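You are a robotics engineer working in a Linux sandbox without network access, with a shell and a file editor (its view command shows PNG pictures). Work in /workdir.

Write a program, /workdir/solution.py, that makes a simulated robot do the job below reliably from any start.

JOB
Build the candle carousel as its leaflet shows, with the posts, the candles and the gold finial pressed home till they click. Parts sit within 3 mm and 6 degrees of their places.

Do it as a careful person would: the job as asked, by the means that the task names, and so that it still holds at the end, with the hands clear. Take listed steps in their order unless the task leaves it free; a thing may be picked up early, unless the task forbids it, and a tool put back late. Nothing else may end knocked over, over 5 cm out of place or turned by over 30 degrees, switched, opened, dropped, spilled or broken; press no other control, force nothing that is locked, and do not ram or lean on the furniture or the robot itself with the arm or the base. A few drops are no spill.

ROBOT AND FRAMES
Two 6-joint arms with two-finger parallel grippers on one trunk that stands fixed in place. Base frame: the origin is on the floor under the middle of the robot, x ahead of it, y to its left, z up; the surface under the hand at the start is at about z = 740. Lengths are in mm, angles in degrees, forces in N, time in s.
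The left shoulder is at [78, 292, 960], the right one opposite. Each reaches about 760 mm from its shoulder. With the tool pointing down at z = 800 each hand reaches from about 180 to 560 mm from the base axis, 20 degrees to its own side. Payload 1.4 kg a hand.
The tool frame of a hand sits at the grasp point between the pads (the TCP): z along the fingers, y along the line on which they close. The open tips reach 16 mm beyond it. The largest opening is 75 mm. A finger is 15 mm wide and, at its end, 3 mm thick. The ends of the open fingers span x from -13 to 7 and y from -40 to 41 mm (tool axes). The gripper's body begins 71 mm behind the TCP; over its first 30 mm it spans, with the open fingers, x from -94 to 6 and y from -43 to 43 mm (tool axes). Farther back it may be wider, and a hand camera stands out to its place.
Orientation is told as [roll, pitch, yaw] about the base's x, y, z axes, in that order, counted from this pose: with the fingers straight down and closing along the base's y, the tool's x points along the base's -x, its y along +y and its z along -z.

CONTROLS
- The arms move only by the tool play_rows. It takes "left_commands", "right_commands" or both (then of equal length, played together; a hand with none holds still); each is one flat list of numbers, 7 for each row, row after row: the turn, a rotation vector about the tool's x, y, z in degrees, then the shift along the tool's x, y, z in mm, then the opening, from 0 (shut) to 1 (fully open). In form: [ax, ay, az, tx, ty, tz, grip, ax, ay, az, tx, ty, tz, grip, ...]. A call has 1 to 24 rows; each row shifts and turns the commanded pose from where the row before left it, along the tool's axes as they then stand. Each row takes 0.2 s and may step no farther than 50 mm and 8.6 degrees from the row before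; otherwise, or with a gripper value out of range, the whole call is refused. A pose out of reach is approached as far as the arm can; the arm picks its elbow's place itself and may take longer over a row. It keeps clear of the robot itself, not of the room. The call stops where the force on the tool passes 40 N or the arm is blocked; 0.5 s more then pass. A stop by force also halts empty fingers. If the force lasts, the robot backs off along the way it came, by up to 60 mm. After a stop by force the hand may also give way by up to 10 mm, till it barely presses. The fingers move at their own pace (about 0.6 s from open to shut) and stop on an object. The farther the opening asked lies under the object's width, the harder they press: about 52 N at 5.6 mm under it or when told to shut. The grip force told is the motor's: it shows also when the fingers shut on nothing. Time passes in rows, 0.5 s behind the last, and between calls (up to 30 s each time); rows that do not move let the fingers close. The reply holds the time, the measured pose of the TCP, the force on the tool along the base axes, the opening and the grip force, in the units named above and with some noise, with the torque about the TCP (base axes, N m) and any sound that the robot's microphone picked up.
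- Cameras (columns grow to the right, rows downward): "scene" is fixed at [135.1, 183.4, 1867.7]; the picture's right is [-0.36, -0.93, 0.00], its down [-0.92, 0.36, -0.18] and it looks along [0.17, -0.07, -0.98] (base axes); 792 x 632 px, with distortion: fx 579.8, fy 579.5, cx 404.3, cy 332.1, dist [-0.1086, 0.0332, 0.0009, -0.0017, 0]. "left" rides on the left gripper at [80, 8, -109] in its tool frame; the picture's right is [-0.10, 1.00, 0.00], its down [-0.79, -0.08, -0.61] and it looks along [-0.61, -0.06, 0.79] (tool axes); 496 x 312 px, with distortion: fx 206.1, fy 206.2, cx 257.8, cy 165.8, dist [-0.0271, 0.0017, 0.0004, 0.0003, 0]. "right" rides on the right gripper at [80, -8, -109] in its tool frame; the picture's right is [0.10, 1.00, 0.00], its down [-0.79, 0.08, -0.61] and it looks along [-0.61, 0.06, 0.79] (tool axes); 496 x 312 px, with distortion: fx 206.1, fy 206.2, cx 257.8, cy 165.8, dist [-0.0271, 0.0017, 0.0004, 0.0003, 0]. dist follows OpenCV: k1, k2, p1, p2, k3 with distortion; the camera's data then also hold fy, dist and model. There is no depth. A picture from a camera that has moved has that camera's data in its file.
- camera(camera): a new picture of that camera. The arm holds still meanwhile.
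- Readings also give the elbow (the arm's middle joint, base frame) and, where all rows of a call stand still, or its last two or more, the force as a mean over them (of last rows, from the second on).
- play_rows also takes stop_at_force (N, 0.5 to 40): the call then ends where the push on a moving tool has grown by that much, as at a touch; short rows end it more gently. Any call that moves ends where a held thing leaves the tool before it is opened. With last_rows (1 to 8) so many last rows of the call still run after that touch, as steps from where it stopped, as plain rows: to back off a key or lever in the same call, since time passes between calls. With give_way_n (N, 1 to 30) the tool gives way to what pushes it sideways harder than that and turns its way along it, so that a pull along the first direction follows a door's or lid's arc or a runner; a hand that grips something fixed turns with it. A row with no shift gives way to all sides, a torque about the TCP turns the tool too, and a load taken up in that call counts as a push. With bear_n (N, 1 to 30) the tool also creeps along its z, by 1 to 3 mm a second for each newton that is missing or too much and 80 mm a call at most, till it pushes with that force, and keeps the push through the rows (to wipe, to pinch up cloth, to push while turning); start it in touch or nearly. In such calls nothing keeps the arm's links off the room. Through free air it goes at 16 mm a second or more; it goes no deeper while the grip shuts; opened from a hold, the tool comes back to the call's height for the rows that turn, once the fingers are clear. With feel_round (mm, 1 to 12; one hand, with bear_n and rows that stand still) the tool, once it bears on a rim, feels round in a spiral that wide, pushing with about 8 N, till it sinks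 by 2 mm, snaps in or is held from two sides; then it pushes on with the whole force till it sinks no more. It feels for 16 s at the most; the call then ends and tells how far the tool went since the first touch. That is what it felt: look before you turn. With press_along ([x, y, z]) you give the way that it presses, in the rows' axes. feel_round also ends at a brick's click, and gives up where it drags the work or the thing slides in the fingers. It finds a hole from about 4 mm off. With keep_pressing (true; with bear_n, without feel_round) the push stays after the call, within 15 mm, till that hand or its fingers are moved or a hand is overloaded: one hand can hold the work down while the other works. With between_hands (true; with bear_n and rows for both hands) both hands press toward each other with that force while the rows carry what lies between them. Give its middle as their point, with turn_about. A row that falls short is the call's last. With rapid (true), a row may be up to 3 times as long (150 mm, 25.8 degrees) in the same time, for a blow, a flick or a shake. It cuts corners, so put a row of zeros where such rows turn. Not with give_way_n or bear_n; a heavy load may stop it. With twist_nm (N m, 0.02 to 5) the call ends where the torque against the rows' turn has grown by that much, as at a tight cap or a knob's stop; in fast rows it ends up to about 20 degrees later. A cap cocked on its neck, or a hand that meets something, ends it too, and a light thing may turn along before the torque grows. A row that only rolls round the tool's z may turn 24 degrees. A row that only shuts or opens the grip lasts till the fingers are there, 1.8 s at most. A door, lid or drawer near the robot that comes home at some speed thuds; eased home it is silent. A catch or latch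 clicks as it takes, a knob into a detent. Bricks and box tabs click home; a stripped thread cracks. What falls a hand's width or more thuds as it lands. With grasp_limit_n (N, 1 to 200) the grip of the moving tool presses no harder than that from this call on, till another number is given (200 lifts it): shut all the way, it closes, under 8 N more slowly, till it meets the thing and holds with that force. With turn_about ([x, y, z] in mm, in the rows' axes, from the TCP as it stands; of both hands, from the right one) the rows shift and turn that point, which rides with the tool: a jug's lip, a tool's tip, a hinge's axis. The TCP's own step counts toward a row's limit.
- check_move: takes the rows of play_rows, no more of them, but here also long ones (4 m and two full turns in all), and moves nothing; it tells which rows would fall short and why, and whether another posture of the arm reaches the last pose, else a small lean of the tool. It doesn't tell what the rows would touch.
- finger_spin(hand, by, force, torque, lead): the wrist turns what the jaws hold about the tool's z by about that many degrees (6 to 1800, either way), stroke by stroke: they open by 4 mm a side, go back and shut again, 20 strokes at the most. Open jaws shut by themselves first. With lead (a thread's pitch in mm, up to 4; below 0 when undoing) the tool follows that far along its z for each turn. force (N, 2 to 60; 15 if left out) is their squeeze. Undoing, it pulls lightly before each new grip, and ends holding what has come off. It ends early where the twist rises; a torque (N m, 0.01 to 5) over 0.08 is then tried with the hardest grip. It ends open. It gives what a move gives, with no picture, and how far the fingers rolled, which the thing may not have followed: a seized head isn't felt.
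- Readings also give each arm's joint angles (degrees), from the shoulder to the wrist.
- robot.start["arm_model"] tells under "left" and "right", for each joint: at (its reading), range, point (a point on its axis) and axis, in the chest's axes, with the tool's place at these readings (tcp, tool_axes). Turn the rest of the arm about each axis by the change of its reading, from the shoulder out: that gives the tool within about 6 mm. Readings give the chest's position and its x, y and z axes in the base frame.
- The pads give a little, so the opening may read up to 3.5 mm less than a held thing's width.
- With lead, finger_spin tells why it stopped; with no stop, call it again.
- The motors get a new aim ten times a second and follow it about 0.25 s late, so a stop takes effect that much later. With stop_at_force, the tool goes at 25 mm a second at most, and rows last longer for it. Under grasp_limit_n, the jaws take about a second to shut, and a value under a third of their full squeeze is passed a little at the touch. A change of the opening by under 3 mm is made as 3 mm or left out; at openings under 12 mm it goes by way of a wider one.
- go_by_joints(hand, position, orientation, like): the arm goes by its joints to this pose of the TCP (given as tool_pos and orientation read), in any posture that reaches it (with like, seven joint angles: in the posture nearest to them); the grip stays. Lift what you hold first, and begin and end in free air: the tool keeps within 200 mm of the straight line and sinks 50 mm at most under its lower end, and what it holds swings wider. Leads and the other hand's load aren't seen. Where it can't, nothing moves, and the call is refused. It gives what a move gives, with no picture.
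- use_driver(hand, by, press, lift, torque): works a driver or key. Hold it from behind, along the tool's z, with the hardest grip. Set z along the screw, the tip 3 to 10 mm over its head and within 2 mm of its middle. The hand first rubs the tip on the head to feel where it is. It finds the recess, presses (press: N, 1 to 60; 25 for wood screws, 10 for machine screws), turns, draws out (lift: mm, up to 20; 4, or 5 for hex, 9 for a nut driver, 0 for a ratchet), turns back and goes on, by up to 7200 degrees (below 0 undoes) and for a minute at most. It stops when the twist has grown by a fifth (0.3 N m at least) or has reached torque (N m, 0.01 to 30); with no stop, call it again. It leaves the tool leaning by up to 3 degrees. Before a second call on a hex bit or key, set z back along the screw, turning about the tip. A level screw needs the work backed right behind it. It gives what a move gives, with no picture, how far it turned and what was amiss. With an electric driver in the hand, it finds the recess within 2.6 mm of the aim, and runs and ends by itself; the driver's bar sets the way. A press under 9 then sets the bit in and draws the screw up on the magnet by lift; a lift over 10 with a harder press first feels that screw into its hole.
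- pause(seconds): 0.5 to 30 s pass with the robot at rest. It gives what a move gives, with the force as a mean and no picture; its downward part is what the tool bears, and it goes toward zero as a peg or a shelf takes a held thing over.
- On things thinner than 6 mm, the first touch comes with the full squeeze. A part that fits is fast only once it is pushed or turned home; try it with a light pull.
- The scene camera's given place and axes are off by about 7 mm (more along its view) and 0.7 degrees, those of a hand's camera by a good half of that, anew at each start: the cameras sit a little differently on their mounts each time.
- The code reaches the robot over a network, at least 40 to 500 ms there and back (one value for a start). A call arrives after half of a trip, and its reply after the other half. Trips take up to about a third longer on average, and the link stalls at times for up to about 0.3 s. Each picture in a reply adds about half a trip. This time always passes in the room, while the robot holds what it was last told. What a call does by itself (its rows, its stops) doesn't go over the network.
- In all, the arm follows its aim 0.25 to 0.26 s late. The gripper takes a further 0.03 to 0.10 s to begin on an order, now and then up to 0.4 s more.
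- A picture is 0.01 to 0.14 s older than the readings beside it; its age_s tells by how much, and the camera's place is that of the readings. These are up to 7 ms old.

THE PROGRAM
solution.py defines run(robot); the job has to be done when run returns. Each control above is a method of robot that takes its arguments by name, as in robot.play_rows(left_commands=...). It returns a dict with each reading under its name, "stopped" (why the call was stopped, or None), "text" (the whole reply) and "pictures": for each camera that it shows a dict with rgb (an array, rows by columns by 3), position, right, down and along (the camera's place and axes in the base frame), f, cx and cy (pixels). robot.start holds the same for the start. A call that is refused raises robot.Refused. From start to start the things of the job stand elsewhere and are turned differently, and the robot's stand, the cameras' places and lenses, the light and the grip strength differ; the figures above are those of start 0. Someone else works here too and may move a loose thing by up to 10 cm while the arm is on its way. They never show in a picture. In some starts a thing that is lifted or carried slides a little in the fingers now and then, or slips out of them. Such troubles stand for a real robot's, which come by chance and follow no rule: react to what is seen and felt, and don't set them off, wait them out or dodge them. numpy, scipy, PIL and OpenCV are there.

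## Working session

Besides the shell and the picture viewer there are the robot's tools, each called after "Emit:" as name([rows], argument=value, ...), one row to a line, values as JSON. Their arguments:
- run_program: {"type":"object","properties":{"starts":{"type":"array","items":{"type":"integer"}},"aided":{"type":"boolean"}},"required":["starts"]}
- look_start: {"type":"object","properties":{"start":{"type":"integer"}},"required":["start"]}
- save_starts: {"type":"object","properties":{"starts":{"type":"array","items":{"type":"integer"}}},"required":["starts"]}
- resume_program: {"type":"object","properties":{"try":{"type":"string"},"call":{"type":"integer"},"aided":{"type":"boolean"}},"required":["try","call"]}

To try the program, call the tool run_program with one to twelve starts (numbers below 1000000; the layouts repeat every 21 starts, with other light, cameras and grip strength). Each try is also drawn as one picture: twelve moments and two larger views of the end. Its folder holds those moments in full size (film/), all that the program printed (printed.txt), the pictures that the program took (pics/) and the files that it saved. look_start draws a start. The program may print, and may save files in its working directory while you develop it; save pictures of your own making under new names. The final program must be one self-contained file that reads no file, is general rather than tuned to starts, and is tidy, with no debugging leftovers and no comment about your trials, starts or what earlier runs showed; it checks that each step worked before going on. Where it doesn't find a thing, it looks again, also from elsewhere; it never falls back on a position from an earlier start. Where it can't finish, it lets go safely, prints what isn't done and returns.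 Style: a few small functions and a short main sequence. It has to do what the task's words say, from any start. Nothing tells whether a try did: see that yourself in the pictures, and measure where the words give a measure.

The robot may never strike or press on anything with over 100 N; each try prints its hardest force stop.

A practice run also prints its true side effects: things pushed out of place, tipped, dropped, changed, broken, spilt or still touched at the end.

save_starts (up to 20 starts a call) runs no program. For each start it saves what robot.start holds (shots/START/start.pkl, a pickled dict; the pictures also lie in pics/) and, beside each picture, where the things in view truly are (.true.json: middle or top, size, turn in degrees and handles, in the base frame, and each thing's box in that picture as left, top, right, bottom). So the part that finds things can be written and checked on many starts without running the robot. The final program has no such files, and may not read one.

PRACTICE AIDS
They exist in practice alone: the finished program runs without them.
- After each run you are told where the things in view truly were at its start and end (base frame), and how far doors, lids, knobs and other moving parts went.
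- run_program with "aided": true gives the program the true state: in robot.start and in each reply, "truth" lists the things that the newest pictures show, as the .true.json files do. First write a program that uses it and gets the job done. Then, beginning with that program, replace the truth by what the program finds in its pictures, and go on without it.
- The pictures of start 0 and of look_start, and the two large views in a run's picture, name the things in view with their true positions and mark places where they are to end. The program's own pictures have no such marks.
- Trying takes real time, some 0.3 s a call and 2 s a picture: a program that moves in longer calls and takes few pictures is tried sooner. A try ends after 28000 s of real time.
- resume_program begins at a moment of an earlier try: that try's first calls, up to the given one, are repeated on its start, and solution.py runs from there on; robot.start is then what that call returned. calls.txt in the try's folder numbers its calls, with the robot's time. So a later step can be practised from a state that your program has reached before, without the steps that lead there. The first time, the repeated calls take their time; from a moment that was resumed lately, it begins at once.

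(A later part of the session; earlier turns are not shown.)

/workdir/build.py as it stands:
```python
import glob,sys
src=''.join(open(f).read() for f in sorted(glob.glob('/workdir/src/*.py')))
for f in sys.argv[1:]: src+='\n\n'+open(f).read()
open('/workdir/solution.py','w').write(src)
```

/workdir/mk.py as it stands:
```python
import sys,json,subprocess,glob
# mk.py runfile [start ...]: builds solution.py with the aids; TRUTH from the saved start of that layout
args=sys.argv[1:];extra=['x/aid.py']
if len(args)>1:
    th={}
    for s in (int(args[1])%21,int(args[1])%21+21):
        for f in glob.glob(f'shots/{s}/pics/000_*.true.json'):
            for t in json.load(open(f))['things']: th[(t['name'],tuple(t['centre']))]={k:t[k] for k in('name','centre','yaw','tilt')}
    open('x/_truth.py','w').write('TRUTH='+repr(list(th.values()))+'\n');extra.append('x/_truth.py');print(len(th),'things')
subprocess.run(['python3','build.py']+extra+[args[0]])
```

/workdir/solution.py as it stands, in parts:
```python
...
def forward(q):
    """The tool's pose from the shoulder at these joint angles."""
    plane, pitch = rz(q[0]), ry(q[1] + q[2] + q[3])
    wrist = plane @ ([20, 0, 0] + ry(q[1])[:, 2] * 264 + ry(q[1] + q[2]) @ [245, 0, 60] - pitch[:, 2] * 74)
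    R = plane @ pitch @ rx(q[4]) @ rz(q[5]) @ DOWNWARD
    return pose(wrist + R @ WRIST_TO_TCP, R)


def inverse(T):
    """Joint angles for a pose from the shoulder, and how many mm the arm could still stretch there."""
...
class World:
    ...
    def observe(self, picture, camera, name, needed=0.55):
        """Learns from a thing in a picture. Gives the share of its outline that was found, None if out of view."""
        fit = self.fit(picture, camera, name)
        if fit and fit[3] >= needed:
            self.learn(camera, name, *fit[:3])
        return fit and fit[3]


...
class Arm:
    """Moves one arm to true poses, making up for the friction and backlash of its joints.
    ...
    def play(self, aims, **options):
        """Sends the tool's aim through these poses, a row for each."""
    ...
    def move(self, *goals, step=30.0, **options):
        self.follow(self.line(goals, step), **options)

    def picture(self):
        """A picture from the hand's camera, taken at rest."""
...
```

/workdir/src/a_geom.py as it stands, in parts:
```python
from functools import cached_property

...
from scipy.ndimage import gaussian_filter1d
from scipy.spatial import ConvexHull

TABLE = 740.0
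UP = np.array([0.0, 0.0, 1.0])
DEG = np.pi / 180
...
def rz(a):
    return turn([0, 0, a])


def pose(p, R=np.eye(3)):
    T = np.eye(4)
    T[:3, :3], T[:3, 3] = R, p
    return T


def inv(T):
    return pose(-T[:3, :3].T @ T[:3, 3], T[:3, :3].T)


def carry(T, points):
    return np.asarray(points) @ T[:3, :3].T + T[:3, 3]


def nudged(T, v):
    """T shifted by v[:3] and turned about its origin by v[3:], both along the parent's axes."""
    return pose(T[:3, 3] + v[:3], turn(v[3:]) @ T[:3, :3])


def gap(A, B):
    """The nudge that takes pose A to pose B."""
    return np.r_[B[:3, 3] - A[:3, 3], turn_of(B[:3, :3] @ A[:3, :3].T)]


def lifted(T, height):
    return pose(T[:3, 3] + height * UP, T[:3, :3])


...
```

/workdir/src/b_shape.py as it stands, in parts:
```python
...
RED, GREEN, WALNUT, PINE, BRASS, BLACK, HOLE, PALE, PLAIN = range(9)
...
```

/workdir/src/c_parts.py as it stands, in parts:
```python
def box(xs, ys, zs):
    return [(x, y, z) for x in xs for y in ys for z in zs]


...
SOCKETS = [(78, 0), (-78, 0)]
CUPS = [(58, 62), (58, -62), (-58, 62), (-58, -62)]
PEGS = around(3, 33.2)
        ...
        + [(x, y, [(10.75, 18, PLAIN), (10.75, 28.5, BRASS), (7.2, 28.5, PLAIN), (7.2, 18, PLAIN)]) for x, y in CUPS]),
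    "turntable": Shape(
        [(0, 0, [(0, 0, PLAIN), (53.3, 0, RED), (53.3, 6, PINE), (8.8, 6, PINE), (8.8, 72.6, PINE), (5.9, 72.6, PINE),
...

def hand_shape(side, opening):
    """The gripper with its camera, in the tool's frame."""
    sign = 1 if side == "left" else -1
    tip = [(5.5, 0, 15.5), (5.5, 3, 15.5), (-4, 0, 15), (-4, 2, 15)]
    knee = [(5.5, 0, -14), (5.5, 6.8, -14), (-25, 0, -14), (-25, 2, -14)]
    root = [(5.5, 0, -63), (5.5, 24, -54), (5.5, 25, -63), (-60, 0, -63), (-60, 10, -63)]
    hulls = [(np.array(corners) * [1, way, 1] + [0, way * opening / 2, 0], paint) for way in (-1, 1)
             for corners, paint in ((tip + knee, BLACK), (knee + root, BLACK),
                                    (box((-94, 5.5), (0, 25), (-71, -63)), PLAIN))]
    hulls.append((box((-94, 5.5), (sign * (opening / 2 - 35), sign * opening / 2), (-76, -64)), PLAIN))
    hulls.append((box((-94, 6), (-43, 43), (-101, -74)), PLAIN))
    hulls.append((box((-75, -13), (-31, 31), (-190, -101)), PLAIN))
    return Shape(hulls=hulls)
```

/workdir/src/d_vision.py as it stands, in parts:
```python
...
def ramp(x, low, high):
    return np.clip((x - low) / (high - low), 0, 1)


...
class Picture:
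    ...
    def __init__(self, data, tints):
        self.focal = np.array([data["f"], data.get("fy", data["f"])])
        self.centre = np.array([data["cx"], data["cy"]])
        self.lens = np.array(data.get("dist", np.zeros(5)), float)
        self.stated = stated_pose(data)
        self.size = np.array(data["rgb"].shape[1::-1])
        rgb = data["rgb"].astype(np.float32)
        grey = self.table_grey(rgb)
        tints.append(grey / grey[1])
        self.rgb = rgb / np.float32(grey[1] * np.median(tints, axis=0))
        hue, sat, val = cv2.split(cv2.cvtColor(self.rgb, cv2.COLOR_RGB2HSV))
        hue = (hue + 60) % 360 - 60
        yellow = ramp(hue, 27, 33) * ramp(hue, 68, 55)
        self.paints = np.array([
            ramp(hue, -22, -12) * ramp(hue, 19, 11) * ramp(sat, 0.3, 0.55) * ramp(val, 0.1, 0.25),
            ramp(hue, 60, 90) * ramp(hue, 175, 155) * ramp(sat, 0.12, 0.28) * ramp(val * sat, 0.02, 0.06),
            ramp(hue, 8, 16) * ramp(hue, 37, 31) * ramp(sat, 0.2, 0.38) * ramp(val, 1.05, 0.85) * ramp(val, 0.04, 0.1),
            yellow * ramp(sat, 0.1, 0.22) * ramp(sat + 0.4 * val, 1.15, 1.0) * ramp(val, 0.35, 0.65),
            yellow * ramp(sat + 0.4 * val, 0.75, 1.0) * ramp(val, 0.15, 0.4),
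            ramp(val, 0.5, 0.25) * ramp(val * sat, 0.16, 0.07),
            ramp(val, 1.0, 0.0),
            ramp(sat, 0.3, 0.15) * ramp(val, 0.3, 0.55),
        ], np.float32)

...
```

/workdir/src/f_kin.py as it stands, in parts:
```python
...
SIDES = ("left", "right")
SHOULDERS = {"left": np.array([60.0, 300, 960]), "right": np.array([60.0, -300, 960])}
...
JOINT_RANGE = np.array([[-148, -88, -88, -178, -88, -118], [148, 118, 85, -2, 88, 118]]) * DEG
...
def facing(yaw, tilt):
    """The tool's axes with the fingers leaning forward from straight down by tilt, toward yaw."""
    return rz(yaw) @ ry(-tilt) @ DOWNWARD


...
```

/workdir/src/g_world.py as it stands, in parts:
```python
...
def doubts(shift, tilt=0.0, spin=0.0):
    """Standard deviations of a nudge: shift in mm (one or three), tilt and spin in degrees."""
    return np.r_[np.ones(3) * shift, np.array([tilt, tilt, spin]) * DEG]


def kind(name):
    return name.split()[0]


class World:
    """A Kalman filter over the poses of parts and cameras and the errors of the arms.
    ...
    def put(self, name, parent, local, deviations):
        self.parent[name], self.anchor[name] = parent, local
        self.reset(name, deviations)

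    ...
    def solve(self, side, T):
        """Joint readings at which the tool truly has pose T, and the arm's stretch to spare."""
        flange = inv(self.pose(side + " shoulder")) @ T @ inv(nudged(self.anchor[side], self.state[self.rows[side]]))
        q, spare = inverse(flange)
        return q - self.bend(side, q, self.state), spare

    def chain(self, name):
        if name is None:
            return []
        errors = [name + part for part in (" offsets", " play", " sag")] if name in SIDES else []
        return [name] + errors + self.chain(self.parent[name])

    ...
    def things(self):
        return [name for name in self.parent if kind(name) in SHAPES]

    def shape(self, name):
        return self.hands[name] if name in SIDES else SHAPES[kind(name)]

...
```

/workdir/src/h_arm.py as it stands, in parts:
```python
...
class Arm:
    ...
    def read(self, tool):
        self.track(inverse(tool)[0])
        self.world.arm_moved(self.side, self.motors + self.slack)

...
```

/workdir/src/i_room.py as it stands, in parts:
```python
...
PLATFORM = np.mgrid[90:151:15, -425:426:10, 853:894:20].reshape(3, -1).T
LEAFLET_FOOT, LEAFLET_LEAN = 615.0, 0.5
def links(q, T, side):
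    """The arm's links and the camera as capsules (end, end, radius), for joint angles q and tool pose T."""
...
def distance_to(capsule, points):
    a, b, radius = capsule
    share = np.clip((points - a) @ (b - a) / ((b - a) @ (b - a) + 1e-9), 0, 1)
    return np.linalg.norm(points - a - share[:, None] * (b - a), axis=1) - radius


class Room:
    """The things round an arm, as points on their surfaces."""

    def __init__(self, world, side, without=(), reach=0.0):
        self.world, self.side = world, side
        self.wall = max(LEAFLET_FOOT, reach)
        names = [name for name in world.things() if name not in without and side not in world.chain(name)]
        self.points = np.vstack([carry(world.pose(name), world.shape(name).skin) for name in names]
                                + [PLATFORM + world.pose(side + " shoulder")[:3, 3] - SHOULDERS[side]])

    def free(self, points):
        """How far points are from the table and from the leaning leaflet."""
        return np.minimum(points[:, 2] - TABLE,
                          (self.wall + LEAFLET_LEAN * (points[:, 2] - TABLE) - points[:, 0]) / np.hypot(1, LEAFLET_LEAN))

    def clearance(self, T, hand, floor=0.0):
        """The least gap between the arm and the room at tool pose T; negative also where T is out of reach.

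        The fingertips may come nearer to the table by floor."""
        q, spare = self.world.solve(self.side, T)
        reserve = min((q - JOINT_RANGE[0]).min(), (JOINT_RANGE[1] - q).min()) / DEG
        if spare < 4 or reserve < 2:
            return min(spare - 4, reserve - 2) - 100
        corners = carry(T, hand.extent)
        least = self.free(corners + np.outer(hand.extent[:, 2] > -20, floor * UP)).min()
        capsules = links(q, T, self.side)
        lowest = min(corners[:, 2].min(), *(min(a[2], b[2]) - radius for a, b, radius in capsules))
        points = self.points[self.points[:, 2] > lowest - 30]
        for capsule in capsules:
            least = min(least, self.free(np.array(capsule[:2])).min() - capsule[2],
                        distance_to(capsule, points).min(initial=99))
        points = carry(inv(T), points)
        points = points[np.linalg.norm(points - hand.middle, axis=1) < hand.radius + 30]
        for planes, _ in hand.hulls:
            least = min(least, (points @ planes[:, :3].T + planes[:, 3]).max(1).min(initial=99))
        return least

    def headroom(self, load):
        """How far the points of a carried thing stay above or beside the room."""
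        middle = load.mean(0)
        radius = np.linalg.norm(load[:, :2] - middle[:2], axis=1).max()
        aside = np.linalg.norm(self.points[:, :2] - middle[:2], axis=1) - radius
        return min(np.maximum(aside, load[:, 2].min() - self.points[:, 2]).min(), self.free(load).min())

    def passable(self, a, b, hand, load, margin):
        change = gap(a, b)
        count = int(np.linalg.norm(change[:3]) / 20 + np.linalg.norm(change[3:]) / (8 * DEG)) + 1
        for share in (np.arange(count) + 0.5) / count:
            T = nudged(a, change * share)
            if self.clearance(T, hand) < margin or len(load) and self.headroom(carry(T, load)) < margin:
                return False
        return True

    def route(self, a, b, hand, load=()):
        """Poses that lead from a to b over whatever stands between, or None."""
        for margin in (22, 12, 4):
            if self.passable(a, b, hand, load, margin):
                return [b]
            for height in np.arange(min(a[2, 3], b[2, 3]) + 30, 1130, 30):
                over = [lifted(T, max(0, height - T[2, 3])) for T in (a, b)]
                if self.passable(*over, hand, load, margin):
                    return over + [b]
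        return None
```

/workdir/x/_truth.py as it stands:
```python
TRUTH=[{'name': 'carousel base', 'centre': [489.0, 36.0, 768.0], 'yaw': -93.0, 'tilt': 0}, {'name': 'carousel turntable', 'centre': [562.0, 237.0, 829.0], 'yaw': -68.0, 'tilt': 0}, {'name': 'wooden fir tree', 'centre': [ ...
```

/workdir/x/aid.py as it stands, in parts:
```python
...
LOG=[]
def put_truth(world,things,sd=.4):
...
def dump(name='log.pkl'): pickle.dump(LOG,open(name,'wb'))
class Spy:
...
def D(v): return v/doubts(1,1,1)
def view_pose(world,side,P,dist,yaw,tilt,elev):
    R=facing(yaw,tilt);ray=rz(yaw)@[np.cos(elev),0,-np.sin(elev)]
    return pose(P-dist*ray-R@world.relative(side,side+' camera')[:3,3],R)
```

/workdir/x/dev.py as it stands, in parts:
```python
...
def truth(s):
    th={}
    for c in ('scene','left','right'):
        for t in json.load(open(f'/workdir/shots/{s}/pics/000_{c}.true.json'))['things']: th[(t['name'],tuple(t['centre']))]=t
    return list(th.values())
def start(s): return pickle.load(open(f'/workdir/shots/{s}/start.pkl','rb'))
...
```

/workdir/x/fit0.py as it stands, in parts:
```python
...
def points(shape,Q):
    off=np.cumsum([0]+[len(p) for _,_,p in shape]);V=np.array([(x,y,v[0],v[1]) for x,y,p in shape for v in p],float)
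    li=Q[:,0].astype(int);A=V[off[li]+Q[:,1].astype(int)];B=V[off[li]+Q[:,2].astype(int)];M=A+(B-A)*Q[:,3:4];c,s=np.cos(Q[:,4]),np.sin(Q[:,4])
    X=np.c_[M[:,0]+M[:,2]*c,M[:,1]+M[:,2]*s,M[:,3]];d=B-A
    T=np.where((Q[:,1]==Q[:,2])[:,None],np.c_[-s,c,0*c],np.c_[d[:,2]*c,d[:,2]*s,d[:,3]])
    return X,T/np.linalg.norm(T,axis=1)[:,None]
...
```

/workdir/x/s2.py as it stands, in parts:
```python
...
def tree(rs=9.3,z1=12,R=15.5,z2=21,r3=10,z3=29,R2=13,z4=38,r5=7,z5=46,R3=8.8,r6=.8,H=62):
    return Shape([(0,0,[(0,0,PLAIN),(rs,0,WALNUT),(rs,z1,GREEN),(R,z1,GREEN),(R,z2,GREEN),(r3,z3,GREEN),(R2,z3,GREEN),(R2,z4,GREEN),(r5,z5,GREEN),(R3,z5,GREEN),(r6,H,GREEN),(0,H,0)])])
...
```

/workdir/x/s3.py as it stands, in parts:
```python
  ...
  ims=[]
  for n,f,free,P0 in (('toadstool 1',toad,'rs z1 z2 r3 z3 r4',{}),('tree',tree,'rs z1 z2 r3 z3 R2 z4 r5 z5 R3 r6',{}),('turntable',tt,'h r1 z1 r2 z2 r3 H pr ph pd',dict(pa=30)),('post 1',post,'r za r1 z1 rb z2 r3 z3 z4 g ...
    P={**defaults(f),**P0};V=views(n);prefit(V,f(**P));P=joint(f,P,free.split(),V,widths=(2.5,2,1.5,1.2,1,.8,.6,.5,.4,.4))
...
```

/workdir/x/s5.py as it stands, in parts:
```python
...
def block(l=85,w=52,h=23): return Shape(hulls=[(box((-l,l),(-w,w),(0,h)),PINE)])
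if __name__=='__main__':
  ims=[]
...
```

```bash
cd /workdir && python3 - <<'E'
p='/workdir/src/d_vision.py';s=open(p).read()
a=s.index('        yellow = ramp');b=s.index('            ramp(val, 0.5, 0.25)')
s=s[:a]+'''        yellow = ramp(hue, 27, 32) * ramp(hue, 68, 55) * ramp(val, 0.05, 0.16)
        self.paints = np.array([
            ramp(hue, -22, -12) * ramp(hue, 20, 12) * ramp(sat, 0.3, 0.55) * ramp(val, 0.05, 0.18),
            ramp(hue, 60, 90) * ramp(hue, 175, 155) * ramp(sat, 0.12, 0.28) * ramp(val * sat, 0.02, 0.06),
            ramp(hue, 10, 18) * ramp(hue, 35, 30) * ramp(sat, 0.2, 0.42) * ramp(val, 1.15, 0.95) * ramp(val, 0.04, 0.1),
            yellow * ramp(sat + 0.25 * np.minimum(val, 1), 0.35, 0.5) * ramp(sat + 0.4 * val, 1.2, 1.05),
            yellow * ramp(sat + 0.4 * val, 0.7, 0.98),
'''+s[b:]
s=s.replace('''        quality = ((here > before) & (here >= after)) * ramp(here, 0.03, 0.16) \\
''','''        light = 0.25 + 0.75 * colours[:, 1:-1].max(2)
        quality = ((here > before) & (here >= after)) * ramp(here / light, 0.04, 0.17) \\
''')
open(p,'w').write(s)
p='/workdir/src/c_parts.py';s=open(p).read()
a=s.index('    tip = [');b=s.index('    hulls.append((box((-94, 5.5), (sign')
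s=s[:a]+'''    tip = [(5.5, 0, 15), (5.5, 3, 15), (-4, 0, 14), (-4, 2, 14)]
    knee = [(5.5, 0, -14), (5.5, 6.8, -14), (-25, 0, -14), (-25, 2, -14)]
    shin = [(5.5, 0, -50), (5.5, 22.3, -50), (-51, 0, -50), (-51, 8, -50)]
    root = [(5.5, 0, -63), (5.5, 24, -54), (5.5, 25, -63), (-60, 0, -63), (-60, 10, -63)]
    hulls = [(np.array(corners) * [1, way, 1] + [0, way * opening / 2, 0], paint) for way in (-1, 1)
             for corners, paint in ((tip + knee, BLACK), (knee + shin, BLACK), (shin + root, PLAIN),
                                    (box((-94, 5.5), (0, 25), (-71, -63)), PLAIN))]
'''+s[b:]
s=s.replace('''def hand_shape(side, opening):
    """The gripper with its camera, in the tool's frame."""''','''@lru_cache(200)
def hand_shape(side, opening):
    """The gripper, in the tool's frame."""''')
open(p,'w').write(s)
p='/workdir/src/a_geom.py';s=open(p).read()
s=s.replace('from functools import cached_property','from collections import namedtuple\nfrom functools import cached_property, lru_cache').replace('import ConvexHull','import ConvexHull, cKDTree')
open(p,'w').write(s)
p='/workdir/src/i_room.py';s=open(p).read()
a=s.index('class Room')
s=s[:a]+'''class Room:
    """The things round an arm, as points on their surfaces."""

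    def __init__(self, world, side, reach=0.0, **changed):
        """changed gives other poses for some things, or None for those to be left out."""
        self.world, self.side = world, side
        self.wall = max(LEAFLET_FOOT, reach)
        poses = {name: world.pose(name) for name in world.things() if side not in world.chain(name)} | changed
        self.points = np.vstack([carry(T, world.shape(name).skin) for name, T in poses.items() if T is not None]
                                + [PLATFORM + world.pose(side + " shoulder")[:3, 3] - SHOULDERS[side]])
        self.tree = cKDTree(self.points)

    def free(self, points):
        """How far points are from the table and from the leaning leaflet."""
        return np.minimum(points[:, 2] - TABLE,
                          (self.wall + LEAFLET_LEAN * (points[:, 2] - TABLE) - points[:, 0]) / np.hypot(1, LEAFLET_LEAN))

    def reserve(self, T):
        """Joint angles for tool pose T, and what the arm has to spare there in mm or degrees."""
        q, spare = self.world.solve(self.side, T)
        return q, min(spare, (q - JOINT_RANGE[0]).min() / DEG, (JOINT_RANGE[1] - q).min() / DEG)

    def clearance(self, T, hand, load=(), tips=0.0):
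        """The least gap, up to 30 mm, between the room and the arm with its load; negative if T is out of reach.

        The fingertips count as farther from the table by tips."""
        q, reserve = self.reserve(T)
        if reserve < 3:
            return reserve - 100
        corners, capsules = carry(T, hand.extent), links(q, T, self.side)
        gaps = [30, self.free(corners + np.outer(hand.extent[:, 2] > -20, tips * UP)).min()]
        if len(load):
            gaps += [self.free(carry(T, load)).min(), self.tree.query(carry(T, load), distance_upper_bound=30)[0].min()]
        for a, b, radius in capsules:
            near = self.points[self.tree.query_ball_point((a + b) / 2, np.linalg.norm(b - a) / 2 + radius + 30)]
            gaps += [self.free(np.array([a, b])).min() - radius, distance_to((a, b, radius), near).min(initial=30)]
        near = carry(inv(T), self.points[self.tree.query_ball_point(carry(T, hand.middle), hand.radius + 30)])
        near = near[(abs(near - hand.middle) < hand.extent.max(0) - hand.middle + 30).all(1)]
        return min(gaps + [(near @ planes[:, :3].T + planes[:, 3]).max(1).min(initial=30) for planes, _ in hand.hulls])

    def route(self, a, b, hand, load=()):
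        """Poses that lead from a to b round whatever stands between, or None.

        Near a and b the way may be as narrow as it is there."""
        ends = [(T[:3, 3], self.clearance(T, hand, load)) for T in (a, b)]

        def passable(start, end, margin):
            change = gap(start, end)
            count = int(np.linalg.norm(change[:3]) / 15 + np.linalg.norm(change[3:]) / (6 * DEG)) + 1
            for share in sorted(np.arange(1, count + 1) / count, key=lambda share: share * 7.3 % 1):
                T = nudged(start, change * share)
                needed = min(margin, *(narrow - 3 + 0.15 * max(0, np.linalg.norm(T[:3, 3] - place) - 60)
                                       for place, narrow in ends))
                if self.clearance(T, hand, load) < needed:
                    return False
            return True

        def way_up(T, height, margin):
            for back in (0, 50, 100):
                out = T @ pose([0, 0, -back])
                over = lifted(out, max(0, height - out[2, 3]))
                if passable(T, out, margin) and passable(out, over, margin):
                    return [out, over]
            return None

        for margin in (20, 11, 4):
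            if passable(a, b, margin):
                return [b]
            for height in np.arange(min(a[2, 3], b[2, 3]) + 30, 1130, 35):
                out, home = way_up(a, height, margin), way_up(b, height, margin)
                if out and home and passable(out[1], home[1], margin):
                    return out + home[::-1] + [b]
        return None
'''
open(p,'w').write(s)
E
cat > src/j_plan.py <<'E'


# ---------------------------------------------------------------- choosing grips

# Where a part is gripped: height on its axis, how near the fingertips, its width there; how far it slides into
# its seat; whether it clicks; and the leans of the hand against its axis, best first.
Part = namedtuple("Part", "height tips width travel clicks leans")
PARTS = {
    "turntable": Part(122, 2, 11.8, 35, False, (20, 30, 10, 40, 50, 60, 75)),
    "toadstool": Part(31, 8, 31, 11, False, (46, 42, 50, 30, 15, 0, 60, 75)),
    "tree": Part(35.5, 8, 26, 11, False, (46, 42, 50, 30, 15, 0, 60, 75)),
    "post": Part(95, 2, 18, 13, True, (30, 20, 40, 10, 50, 0, 60, 75)),
    "candle": Part(46, 4, 13.9, 11, True, (25, 35, 15, 45, 5, 52, -10, 60, 75)),
    "bridge": Part(10, 10, 28, 53, False, (25, 35, 15, 0, 42, -15)),
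    "fan": Part(20.5, 10, 28.8, 34, False, (25, 35, 15, 44, 0)),
    "finial": Part(17.5, 9, 21.6, 10, True, (56, 62, 70, 84, 100, 115, 45, 30, 15, -84, -68, -52)),
}
Grip = namedtuple("Grip", "score side lean pick place")
GAPE = 20


def hold(name, lean):
    """The tool's pose on a part."""
    part, R = PARTS[kind(name)], facing(0, lean * DEG)
    return pose(part.height * UP - R @ [0.35 * part.tips - 4, 0, part.tips], R)


def tool_poses(name, P, lean):
    """The tool's poses on a part at pose P, round the part's axis."""
    if kind(name) == "bridge":
        spins = (0, np.pi)
    elif P[2, 2] < 0.7:
        spins = np.arctan2(P[2, 1], P[2, 0]) + np.array([0, np.pi])
    else:
        spins = np.arange(-170, 171, 10) * DEG - np.arctan2(P[1, 0], P[0, 0])
    return [P @ pose([0, 0, 0], rz(spin)) @ hold(name, lean) for spin in spins]


def ease(room, T, hand, rise):
    """How well the arm can work at tool pose T and rise from it; below zero if it cannot."""
    q, reserve = room.reserve(T)
    reserve = min(reserve, room.reserve(lifted(T, rise + 30))[1])
    if reserve < 4:
        return -1
    narrow = room.clearance(T, hand, tips=20)
    if narrow > 2:
        narrow = min(narrow, room.clearance(lifted(T, rise), hand, tips=20))
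    if narrow < 2:
        return -1
    return 20 + 3 * min(narrow, 8) + 0.5 * min(narrow, 20) + min(reserve, 20) - 4 * (q[4] ** 2 + 0.5 * q[5] ** 2)


def best_pose(room, name, poses, lean):
    part = PARTS[kind(name)]
    hand = hand_shape(room.side, part.width + GAPE)
    return max(((ease(room, T, hand, part.travel + 10), T) for P in poses for T in tool_poses(name, P, lean)),
               key=lambda option: option[0])


def choose_grip(world, name, start, goal, sides=SIDES):
    """The best way for one arm to take a part from pose start to pose goal, or None."""
    grips, edge = [], max(start[0, 3], goal[0, 3]) + 35
    for side in sides:
        here, there = (Room(world, side, edge, **{name: P}) for P in (start, goal))
        for rank, lean in enumerate(PARTS[kind(name)].leans):
            picking, pick = best_pose(here, name, [start], lean)
            if picking > 0:
                placing, place = best_pose(there, name, [goal], lean)
                if placing > 0:
                    grips.append(Grip(min(picking, placing) + 0.3 * (picking + placing) - 1.5 * rank, side, lean, pick, place))
    return max(grips, key=lambda grip: grip.score, default=None)
E
cat > x/q1.py <<'E'
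from dev import *
exec(open('/workdir/x/aid.py').read())
def tr(s):
    th={}
    for k in (s%21,s%21+21):
        if k<40:
            for t in truth(k): th[(t['name'],tuple(t['centre']))]=t
    return list(th.values())
def desc(W,g):
    if not g: return 'NONE'
    y=lambda T:np.arctan2(-T[0,1],T[1,1])/DEG
    return f'{g.side[0]}{g.lean}/{y(g.pick):.0f}/{y(g.place):.0f}:{g.score:.0f}'
if __name__=='__main__':
  for s in map(int,sys.argv[1:]):
    W=World(start(s));put_truth(W,tr(s));B=W.pose('base');out=[];t=time.time()
    def do(n,P):
        g=choose_grip(W,n,W.pose(n),P);W.put(n,None,P,doubts(1));out.append(n[:4]+' '+desc(W,g))
    do('turntable',B@pose([0,0,22.6]))
    for n in ('toadstool 1','toadstool 2','tree'):
        best=[]
        for az in range(90,271,15):
            g=choose_grip(W,n,W.pose(n),pose(B[:3,3]+rz(az*DEG)@[33.2,0,28.6]),['left' if W.pose(n)[1,3]>-50 else 'right']) if az in(135,150,180,210) else None
            if g: best.append(g)
        out.append(n[:4]+' '+desc(W,max(best,key=lambda g:g.score) if best else None));del W.parent[n]
    for k,n in enumerate(('toadstool 1','toadstool 2','tree')): W.put(n,None,B@pose([*PEGS[k],28.6]),doubts(1))
    far=lambda p:-carry(B,[*p,0])[0]
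    for k,p in enumerate(sorted(SOCKETS,key=far)): do(f'post {k+1}',B@pose([*p,18]))
    for k,p in enumerate(sorted(CUPS,key=far)): do(f'candle {k+1}',B@pose([*p,18]))
    do('bridge',B@pose([0,0,148]));do('fan',B@pose([0,0,167.6]));do('finial',B@pose([0,0,191.6]))
    print(s,' | '.join(out),'%.0fs'%(time.time()-t),flush=True)
E
cd x; (python3 q1.py 0 1 2 3 4 5 6 7 8 9 10 > /tmp/o1 2>&1 &  python3 q1.py 11 12 13 14 15 16 17 18 19 20 >/tmp/o2 2>&1; wait); cat /tmp/o1 /tmp/o2
```

```text
0 turn l20/30/-20:110 | toad l46/80/-20:104 | toad l46/40/-20:110 | tree l46/-40/-10:100 | post l40/-40/-50:105 | post r40/20/50:108 | cand l25/-30/-0:110 | cand l25/-40/-0:110 | cand r25/20/40:110 | cand l35/-30/-10:109 | brid l25/-84/2:96 | fan l35/-80/-10:88 | fini r100/89/30:100 11s
1 turn l20/20/-20:110 | toad l46/-20/-20:108 | toad l46/-0/-20:110 | tree l46/40/-20:99 | post r30/20/40:110 | post r50/10/40:104 | cand l45/-40/-80:95 | cand l45/-50/-80:96 | cand r25/10/60:110 | cand r35/30/50:109 | brid l42/-77/-86:86 | fan l35/-60/-10:83 | fini l84/-90/-20:102 10s
2 turn l30/-10/-30:109 | toad l46/20/-30:110 | toad l46/10/-30:110 | tree l46/-10/-40:106 | post r40/10/30:107 | post r30/-0/30:110 | cand l52/-50/-90:94 | cand r25/10/20:103 | cand r35/-0/50:109 | cand r25/20/50:110 | brid l42/-73/-93:83 | fan l35/-50/-20:86 | fini l70/-14/-20:106 8s
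3 turn l30/0/-40:109 | toad l46/70/-40:100 | toad l46/-50/-40:107 | tree l46/-10/-40:106 | post r30/10/30:110 | post r30/10/30:110 | cand r15/10/30:107 | cand l60/-40/-80:92 | cand r25/10/60:110 | cand r35/10/50:109 | brid l35/-110/-87:100 | fan r35/-10/80:88 | fini l62/12/-40:105 10s
4 turn l30/0/-30:109 | toad l46/60/-30:100 | toad l46/20/-30:109 | tree l46/10/-40:106 | post r30/10/40:110 | post r40/10/40:107 | cand r52/20/90:96 | cand l45/-50/-90:99 | cand r25/10/60:110 | cand r35/20/50:109 | brid l42/-79/-88:92 | fan l44/-60/-60:80 | fini NONE 10s
5 turn l30/10/-40:109 | toad l46/-10/-40:110 | toad l46/-10/-40:110 | tree l46/-90/-40:96 | post r30/10/30:110 | post r30/-10/40:110 | cand r25/20/40:103 | cand l60/-50/-70:96 | cand r35/0/40:109 | cand r35/10/40:109 | brid l35/-84/-68:107 | fan r35/20/10:85 | fini l62/72/-50:103 11s
6 turn l30/-10/-40:109 | toad l46/0/-40:110 | toad l46/-20/-40:110 | tree r46/20/40:106 | post r30/10/20:110 | post r30/0/30:110 | cand r15/10/30:107 | cand r35/0/90:96 | cand r25/0/50:110 | cand r35/10/40:109 | brid r42/98/90:97 | fan r35/-30/30:86 | fini r84/-21/30:102 9s
7 turn l20/0/-30:110 | toad l46/20/-20:110 | toad l46/10/-20:110 | tree l46/70/-20:101 | post r50/10/30:104 | post r30/10/30:110 | cand l35/-40/-90:98 | cand r45/20/80:102 | cand r35/10/50:109 | cand r35/-10/50:107 | brid NONE | fan l35/-30/-20:87 | fini NONE 10s
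8 turn l20/10/-10:111 | toad l46/-60/-10:107 | toad l46/30/-10:110 | tree l46/20/-10:106 | post l40/-30/-20:107 | post l40/-40/-0:105 | cand l25/-30/-70:106 | cand l25/-40/-10:103 | cand l35/-40/-20:109 | cand l35/-40/-0:109 | brid NONE | fan l35/-40/-10:85 | fini l56/-88/-0:103 11s
9 turn l30/-10/-40:109 | toad l46/10/-40:110 | toad l46/-60/-40:106 | tree l46/-80/-40:97 | post r30/0/20:110 | post r30/-10/30:110 | cand r15/10/30:107 | cand r35/0/90:96 | cand r25/-10/50:110 | cand r35/10/40:109 | brid r42/108/90:97 | fan r25/-10/30:85 | fini l56/81/-40:103 9s
10 turn l30/10/-30:109 | toad l46/-20/-30:110 | toad l46/-0/-30:110 | tree l46/60/-40:96 | post r50/10/20:104 | post r30/10/30:110 | cand r52/10/70:90 | cand r35/10/80:106 | cand r35/10/40:109 | cand r35/10/40:109 | brid r42/115/76:99 | fan l44/-50/-30:87 | fini NONE 9s
11 turn l20/0/-20:110 | toad l42/-30/-50:104 | toad l46/-90/-30:100 | tree l46/-40/-40:103 | post r40/-10/30:107 | post r30/10/40:110 | cand l52/-10/-90:93 | cand r35/10/90:104 | cand r35/10/50:109 | cand r35/20/40:109 | brid l42/-92/-92:93 | fan l35/-60/-20:86 | fini l56/-120/-20:102 10s
12 turn l20/10/-20:111 | toad l46/20/-20:110 | toad l46/50/-20:110 | tree l46/70/-20:97 | post r30/20/40:110 | post r50/10/40:104 | cand l35/-40/-80:105 | cand l45/-40/-80:98 | cand r25/20/60:110 | cand r35/20/50:109 | brid l35/-60/-83:96 | fan l35/-20/-10:86 | fini l-68/80/-140:63 9s
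13 turn l30/0/-30:109 | toad l46/40/-30:105 | toad l46/10/-30:110 | tree r46/80/40:103 | post r30/10/30:110 | post r40/0/40:107 | cand l52/-40/-80:99 | cand l60/-50/-70:93 | cand r35/0/30:109 | cand r35/10/40:109 | brid l35/-89/-72:105 | fan r44/-30/10:83 | fini l84/-38/-30:106 9s
14 turn l20/10/-20:110 | toad l46/60/-30:99 | toad l46/-50/-30:106 | tree l46/30/-20:106 | post r30/10/40:110 | post r40/10/40:107 | cand l35/-50/-80:104 | cand l45/-50/-80:99 | cand r25/10/60:110 | cand r35/20/50:109 | brid l35/-84/-85:98 | fan l35/-80/-10:86 | fini l70/72/-30:106 11s
15 turn l30/0/-30:109 | toad l46/20/-20:110 | toad l42/-50/-50:105 | tree l46/60/-20:99 | post r60/10/30:101 | post r30/-0/30:110 | cand NONE | cand r52/10/80:99 | cand r45/-0/50:106 | cand r35/20/40:109 | brid NONE | fan l35/-50/-20:86 | fini l62/-85/-20:104 9s
16 turn l40/-10/-30:106 | toad l46/-0/-30:110 | toad l46/-40/-30:109 | tree l42/-40/-40:102 | post r30/0/20:110 | post r50/0/40:104 | cand NONE | cand NONE | cand r25/0/60:110 | cand r35/20/40:109 | brid NONE | fan l44/-80/-10:83 | fini l84/-144/-30:100 9s
17 turn l50/-10/-30:104 | toad r46/20/20:110 | toad l46/-30/-40:110 | tree l46/-10/-40:106 | post r40/0/30:107 | post r30/-10/10:110 | cand NONE | cand NONE | cand r35/-10/40:109 | cand r25/0/50:109 | brid NONE | fan r44/-20/30:83 | fini l62/62/-40:104 9s
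18 turn l30/0/-30:109 | toad l46/0/-30:110 | toad l46/30/-30:110 | tree l42/40/-40:99 | post r40/10/40:107 | post r40/10/40:107 | cand r25/10/30:99 | cand l60/-40/-90:74 | cand r25/10/60:110 | cand r35/20/50:109 | brid l42/-106/-88:95 | fan l35/-60/-10:85 | fini l70/36/-30:106 10s
19 turn l20/10/-20:110 | toad l46/20/-10:110 | toad l46/60/-10:109 | tree l46/-70/-10:100 | post r40/10/40:107 | post l60/-40/-10:101 | cand l25/-30/-90:105 | cand l35/-40/-90:100 | cand r25/20/60:110 | cand l35/-20/-10:109 | brid l35/-99/-88:84 | fan l35/-70/-10:87 | fini l56/-179/-30:92 11s
20 turn l20/20/-30:111 | toad l46/60/-20:106 | toad l46/40/-20:110 | tree l46/0/-20:104 | post l50/-50/-10:104 | post r30/10/50:110 | cand l25/-40/-30:105 | cand r45/20/80:103 | cand l45/-50/-10:106 | cand r25/20/50:110 | brid NONE | fan l35/-40/-20:88 | fini r70/-6/40:105 11s
```

```bash
cd /workdir
cat > x/r3.py <<'E'
def run(robot):
    robot=Spy(robot);W=World(robot.start);put_truth(W,TRUTH);arms={s:Arm(robot,W,s) for s in SIDES}
    def park(a):
        sg=1 if a.side=='left' else -1
        T=pose(SHOULDERS[a.side]+rz(sg*55*DEG)@[250,0,70],facing(sg*55*DEG,0));a.move(lifted(a.pose(),max(0,1020-a.pose()[2,3])),T,step=40)
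    def go(a,T,**k): a.move(*Room(W,a.side).route(a.pose(),T,W.hands[a.side]),**k)
    def look(a,*names):
        p=a.picture();print('look',[W.observe(p,a.side+' camera',n,.45) for n in (a.side,)+names])
    def rec(a,tag):
        r=a.reply;LOG.append(dict(tag=tag,aim=inverse(a.aim)[0],q=a.motors.copy(),F=r['left_contact_force'],M=r['left_moment'],T=a.pose()))
        print(tag,'t',r['t'],'pos',a.pose()[:3,3],'aim-read',D(gap(forward(a.motors),a.aim)),'F',r['left_contact_force'],r['stopped'])
    try:
        for a in arms.values(): park(a)
        a=arms['left'];P=W.pose('base')[:3,3]
        go(a,view_pose(W,'left',P,330,-10*DEG,25*DEG,38*DEG));look(a,'base','tree','turntable')
        go(a,view_pose(W,'left',P,260,-50*DEG,20*DEG,45*DEG));look(a,'base','tree','turntable')
        a.opening=0
        T=pose([480,345,775],facing(0,30*DEG));go(a,T);rec(a,'over')
        for k in range(1,13):
            a.play([lifted(a.aim,-7)]*3);rec(a,'down')
        for k in range(1,13):
            a.play([lifted(a.aim,7)]*3);rec(a,'up')
        a.move(T);rec(a,'over')
        a.play([lifted(a.aim,-5*k) for k in range(1,16)],stop_at_force=6);rec(a,'stop6');print(a.reply['text'][:200])
        a.play([a.aim]*3);rec(a,'still')
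        a.play([lifted(a.aim,30)]*3);rec(a,'up30')
        a.move(T);rec(a,'over');a.move(lifted(T,-15));rec(a,'over')
        for f in (8,25):
            a.play([a.aim]*8,bear_n=f,press_along=list(-a.pose()[2,:3]));rec(a,'bear');print(a.reply['text'][:300])
            a.play([a.aim]*3);rec(a,'still')
        a.play([lifted(a.aim,30)]*3);rec(a,'up30')
        a.opening=30;a.move(lifted(T,60));rec(a,'over')
        G=pose(W.pose('base')[:3,3]+[0,0,42],facing(-35*DEG,30*DEG));go(a,lifted(G,50));look(a,'base')
        G=pose(W.pose('base')[:3,3]+[0,0,42],facing(-35*DEG,30*DEG));a.move(G);a.opening=0;a.play([a.aim]);rec(a,'shut');print(a.reply['text'])
        a.move(lifted(G,15));rec(a,'lift')
        G=nudged(G,np.r_[-60,-30,0,0,0,40*DEG]);a.move(lifted(G,15),step=10);rec(a,'moved');a.move(G);rec(a,'down');a.opening=30;a.play([a.aim]);rec(a,'open');a.move(lifted(G,80))
    finally: dump()
E
python3 mk.py x/r3.py 2
```

```text
15 things
```

Emit:
run_program(starts=[2])

```text
start 2: the program ran to its end; ended at 84 s after 52 calls; force stops 1, the hardest at 40 N; side effects: none; picture: runs/010_start2/film.png
truly, at the start (base frame, mm): carousel base middle [489.0, 36.0, 768.0], turned -93.0 degrees; carousel turntable middle [562.0, 237.0, 829.0], turned -68.0 degrees; wooden fir tree middle [382.0, 192.0, 771.0], turned -48.0 degrees; wooden toadstool middle [385.0, 447.0, 763.0], turned -74.0 degrees; wooden toadstool middle [597.0, 373.0, 763.0], turned 144.0 degrees; green bridge middle [306.0, 27.0, 747.0], turned 107.0 degrees; carousel fan wheel middle [372.0, -201.0, 752.0], turned -33.0 degrees; turned post middle [596.0, -223.0, 818.0], turned -82.0 degrees; turned post middle [605.0, -282.0, 818.0], turned -82.0 degrees; red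 carousel candle middle [528.0, -172.0, 778.0], turned -82.0 degrees; red carousel candle middle [537.0, -232.0, 778.0], turned -82.0 degrees; red carousel candle middle [546.0, -291.0, 778.0], turned -82.0 degrees; red carousel candle middle [588.0, -164.0, 778.0], turned -82.0 degrees; gold finial middle [311.0, 339.0, 751.0], turned 166.0 degrees
truly, at the end (base frame, mm): carousel base middle [427.0, 11.0, 768.0], turned -56.0 degrees; carousel turntable middle [562.0, 237.0, 829.0], turned -68.0 degrees; wooden fir tree middle [382.0, 192.0, 771.0], turned -48.0 degrees; wooden toadstool middle [385.0, 447.0, 763.0], turned -74.0 degrees; wooden toadstool middle [597.0, 373.0, 763.0], turned 144.0 degrees; green bridge middle [300.0, 23.0, 747.0], turned 103.0 degrees; carousel fan wheel middle [372.0, -201.0, 752.0], turned -33.0 degrees; turned post middle [596.0, -223.0, 818.0], turned -82.0 degrees; turned post middle [605.0, -282.0, 818.0], turned -82.0 degrees; red carousel candle middle [528.0, -172.0, 778.0], turned -82.0 degrees; red carousel candle middle [537.0, -232.0, 778.0], turned -82.0 degrees; red carousel candle middle [546.0, -291.0, 778.0], turned -82.0 degrees; red carousel candle middle [588.0, -164.0, 778.0], turned -82.0 degrees; gold finial middle [311.0, 339.0, 751.0], turned 166.0 degrees; drilled storage block middle [567.0, -227.0, 751.0], turned -82.0 degrees; carousel leaflet middle [772.0, 2.0, 873.0], turned -86.0 degrees
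left_moment: [0.0, 0.15, -0.06]
left_opening: 0.0
left_grip_force: 0.1
left_joint angles: [-7.1, 33.6, 0.0, 120.1, -9.6, 86.3, -3.4]
left_elbow
still t 61.2 pos [488.2  346.59 750.12] aim-read [-7.14  2.36 16.47  0.17  0.92  0.66] F [-1.3, -0.2, 5.1] None
bear t 63.4 pos [487.96 346.57 746.66] aim-read [-6.94  2.46 19.97  0.18  0.82  0.76] F [-15.4, -1.4, 25.4] None
t: 63.4
left_tool_pos: [491.5, 345.5, 763.3]
left_orientation: [-1.3, -36.0, 2.9]
left_contact_force: [-15.4, -1.4, 25.4]
left_mean force: [-12.09, -0.95, 20.66]
left_moment: [0.04, 0.32, -0.04]
left_opening: 0.0
left_grip_force: 0.1
left_joint angles: [-7.1, 34.2, 0.0, 120.1, -10.2, 86.3, -3.4]
lef
still t 64.6 pos [487.96 346.57 746.66] aim-read [-6.94  2.46 19.97  0.18  0.82  0.76] F [-14.8, -2.3, 25.5] None
up30 t 65.8 pos [487.88 346.63 750.08] aim-read [-7.04  2.86 46.27  0.18  0.82  0.66] F [-2.4, 0.4, 3.9] None
over t 67.7 pos [486.31 338.72 781.54] aim-read [ 5.19 -1.93 11.06 -0.02 -0.59 -0.64] F [-0.6, -0.6, -2.6] None
look [np.float64(0.5761316872427984), np.float64(0.8175438596491228)]
shut t 74.9 pos [489.04  38.8  782.41] aim-read [ -3.92   5.51 -11.25   0.52   1.16   0.45] F [0.1, -0.1, 2.7] None
t: 74.9
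left_tool_pos: [484.4, 24.0, 800.5]
left_orientation: [-2.9, -34.6, -30.8]
left_contact_force: [0.1, -0.1, 2.7]
left_mean force: [0.54, -1.14, 2.07]
left_moment: [0.25, 0.12, 0.0]
left_opening: 5.6
left_grip_force: 51.1
left_joint angles: [32.2, 41.0, 0.0, 95.3, 9.0, 87.9, 1.2]
left_elbow: [223.9, 196.9, 1158.9]
right_tool_pos: [218.2, -499.0, 1029.5]
right_orientation: [-0.9, 0.4, -42.9]
right_contact_force: [-0.2, -0.1, -0.3]
right_mean force: [-0.12, 0.3, -0.13]
right_moment: [-0.01, 0.0, -0.01]
right_opening: 75.0
right_grip_force: 0.1
right_joint angles: [-49.7, 6.8, 0.0, 86.1, 87.4, 91.0, -6.8]
right_elbow: [93.0, -338.9, 1222.2]
left joints allow a turn about the tool's z of: [120.0, -120.0]
chest position: [-0.0, -0.1, 960.0]
chest axes: [[1.0, 0.0, 0.0], [0.0, 1.0, 0.0], [0.0, 0.0, 1.0]]
stops so far: 1, the hardest at 40 N
lift t 76.3 pos [485.35  40.02 786.84] aim-read [ 6.16 -5.39 17.08 -0.78 -1.95 -0.32] F [-0.3, 0.9, -5.8] None
moved t 79.0 pos [422.34  11.2  786.49] aim-read [-0.33 -1.46 -6.83  0.64  0.41  0.13] F [-2.8, 4.6, -2.5] None
down t 80.4 pos [424.5   10.3  784.87] aim-read [ -5.08   3.24 -14.93   1.05   0.82   0.14] F [-1.4, 3.3, 0.7] None
open t 81.4 pos [431.     5.87 786.99] aim-read [-11.38   7.54 -17.73   2.01   2.53  -0.05] F [-1.1, 1.3, 1.3] None
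```

```bash
cd /workdir && grep -E '^(look|over|down|up|stop6|still|bear|up30)' runs/010_start2/printed.txt | head -50; grep -A1 stop6 runs/010_start2/printed.txt | tail -1;  cat runs/010_start2/calls.txt | sed -n 30,36p | cut -c1-300
```

```text
look [np.float64(0.6165413533834586), np.float64(0.7922848664688428), np.float64(0.8414634146341463), np.float64(0.6654804270462633)]
look [np.float64(0.6377358490566037), np.float64(0.7948207171314741), None, np.float64(0.8282828282828283)]
over t 17.6 pos [469.41 346.09 768.74] aim-read [ -8.92   2.87 -13.28   0.44   1.88   0.08] F [0.4, -0.4, 1.7] None
down t 18.9 pos [469.28 346.13 760.51] aim-read [ -8.72   2.77 -11.68   0.46   1.58   0.08] F [-0.7, -0.5, 2.0] None
down t 20.1 pos [470.35 346.21 754.85] aim-read [ -9.82   3.07 -13.08   0.45   1.78   0.18] F [1.4, 0.1, 1.4] None
down t 21.3 pos [470.7  346.24 750.23] aim-read [-10.22   3.57 -15.48   0.44   1.88   0.18] F [-2.4, -0.1, 7.6] None
down t 22.5 pos [470.39 346.22 749.24] aim-read [ -9.82   2.67 -21.48   0.44   1.88   0.08] F [-5.1, -0.6, 10.3] None
down t 23.8 pos [470.45 346.21 748.24] aim-read [ -9.92   3.07 -27.48   0.44   1.88   0.08] F [-8.7, -1.2, 14.5] None
down t 25.0 pos [470.55 346.22 747.34] aim-read [-10.02   2.97 -33.58   0.44   1.88   0.08] F [-12.2, -2.7, 20.6] None
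down t 26.2 pos [470.54 346.22 746.27] aim-read [-10.02   2.97 -39.48   0.45   1.78   0.08] F [-16.1, -1.9, 27.0] None
down t 27.4 pos [470.68 346.23 745.5 ] aim-read [-10.22   3.37 -45.68   0.45   1.68   0.18] F [-17.8, -1.9, 31.9] None
down t 28.5 pos [469.53 344.29 749.93] aim-read [ -9.32   6.27 -57.28   1.15   1.32   0.4 ] F [-1.4, -0.4, 3.7] stopped in row 2 (left hand): the force on the tool passed its limit at 40 N (the readings are from after the stop); the commanded pose is now the measured one
down t 29.7 pos [470.15 344.34 749.07] aim-read [ -9.82   6.57 -63.18   1.14   1.42   0.4 ] F [-4.6, -0.1, 11.3] None
down t 30.9 pos [469.94 344.16 748.28] aim-read [ -9.62   6.77 -69.38   1.06   1.41   0.35] F [-7.6, -0.5, 16.0] None
down t 32.1 pos [470.15 344.19 747.11] aim-read [ -9.82   6.47 -75.18   1.06   1.31   0.35] F [-12.5, -1.3, 24.1] None
up t 33.4 pos [469.85 344.07 747.84] aim-read [ -9.62   6.27 -69.18   1.15   1.32   0.4 ] F [-8.9, -1.3, 19.3] None
up t 34.6 pos [469.72 344.06 748.74] aim-read [ -9.52   6.57 -63.08   1.15   1.32   0.4 ] F [-5.8, -1.0, 12.6] None
up t 35.8 pos [470.01 344.1  749.73] aim-read [ -9.82   6.67 -57.08   1.15   1.32   0.4 ] F [-3.3, -0.9, 7.8] None
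up t 37.0 pos [469.98 344.05 750.6 ] aim-read [ -9.82   7.17 -50.98   1.14   1.42   0.5 ] F [0.4, 0.1, 2.0] None
up t 38.3 pos [469.5  344.1  751.57] aim-read [ -9.32   6.67 -44.88   1.07   1.21   0.35] F [1.4, 0.4, -1.9] None
up t 39.5 pos [466.18 343.68 755.98] aim-read [ -6.02   6.67 -42.08   1.19   0.52   0.39] F [1.7, 0.6, -3.2] None
up t 40.7 pos [465.33 343.58 762.69] aim-read [ -5.12   6.47 -41.78   1.1    0.51   0.34] F [0.2, -0.1, -1.7] None
up t 41.9 pos [463.49 343.45 767.94] aim-read [ -3.32   6.67 -39.88   1.13   0.02   0.34] F [0.6, 0.5, -2.2] None
up t 43.2 pos [463.31 343.46 775.59] aim-read [ -3.12   6.87 -40.58   1.13   0.12   0.34] F [0.6, -0.6, -1.7] None
up t 44.4 pos [463.09 343.46 782.28] aim-read [ -2.82   6.27 -40.28   1.13   0.12   0.24] F [0.6, -0.5, -2.5] None
up t 45.6 pos [463.07 343.5  788.77] aim-read [ -2.72   5.77 -39.78   1.13   0.12   0.24] F [0.2, -1.3, -2.6] None
up t 46.8 pos [464.29 343.68 796.15] aim-read [ -3.92   5.67 -40.18   1.13   0.12   0.24] F [0.2, -1.1, -2.4] None
over t 48.5 pos [474.77 340.19 811.87] aim-read [ -7.24  -1.47 -16.15  -0.     2.01   0.3 ] F [-3.2, 0.7, 1.1] None
stop6 t 52.2 pos [485.71 340.42 751.07] aim-read [-18.14  -1.87 -30.25  -0.13   2.8    0.34] F [0.2, 0.2, 0.8] stopped in row 15 (left hand): the force on the tool changed by as much as was asked; the commanded pose now lies on the row's line, as far along as the tool got
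still t 53.4 pos [485.71 340.42 751.07] aim-read [-18.14  -1.87 -30.25  -0.13   2.8    0.34] F [-0.2, 0.4, 0.7] None
up30 t 54.7 pos [478.7  338.95 769.09] aim-read [-11.34  -0.47 -18.15   0.03   1.51   0.4 ] F [-0.3, -1.0, -2.3] None
over t 56.1 pos [493.34 346.62 802.44] aim-read [-4.69  3.02 -4.73  0.53  0.28  0.35] F [1.7, -0.1, -1.3] None
over t 57.7 pos [486.99 346.54 773.81] aim-read [-5.94  1.96 -7.53  0.09  0.92  0.7 ] F [0.6, 0.5, 1.5] None
bear t 59.9 pos [488.2  346.59 750.12] aim-read [-7.14  2.36 16.47  0.17  0.92  0.66] F [-1.5, 0.9, 6.0] None
still t 61.2 pos [488.2  346.59 750.12] aim-read [-7.14  2.36 16.47  0.17  0.92  0.66] F [-1.3, -0.2, 5.1] None
bear t 63.4 pos [487.96 346.57 746.66] aim-read [-6.94  2.46 19.97  0.18  0.82  0.76] F [-15.4, -1.4, 25.4] None
still t 64.6 pos [487.96 346.57 746.66] aim-read [-6.94  2.46 19.97  0.18  0.82  0.76] F [-14.8, -2.3, 25.5] None
up30 t 65.8 pos [487.88 346.63 750.08] aim-read [-7.04  2.86 46.27  0.18  0.82  0.66] F [-2.4, 0.4, 3.9] None
over t 67.7 pos [486.31 338.72 781.54] aim-read [ 5.19 -1.93 11.06 -0.02 -0.59 -0.64] F [-0.6, -0.6, -2.6] None
look [np.float64(0.5761316872427984), np.float64(0.8175438596491228)]
down t 80.4 pos [424.5   10.3  784.87] aim-read [ -5.08   3.24 -14.93   1.05   0.82   0.14] F [-1.4, 3.3, 0.7] None
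t: 52.2
30 45.6 s play_rows
31 46.8 s play_rows
32 48.5 s play_rows
33 52.2 s play_rows
34 53.4 s play_rows
35 54.7 s play_rows
36 56.1 s play_rows
```

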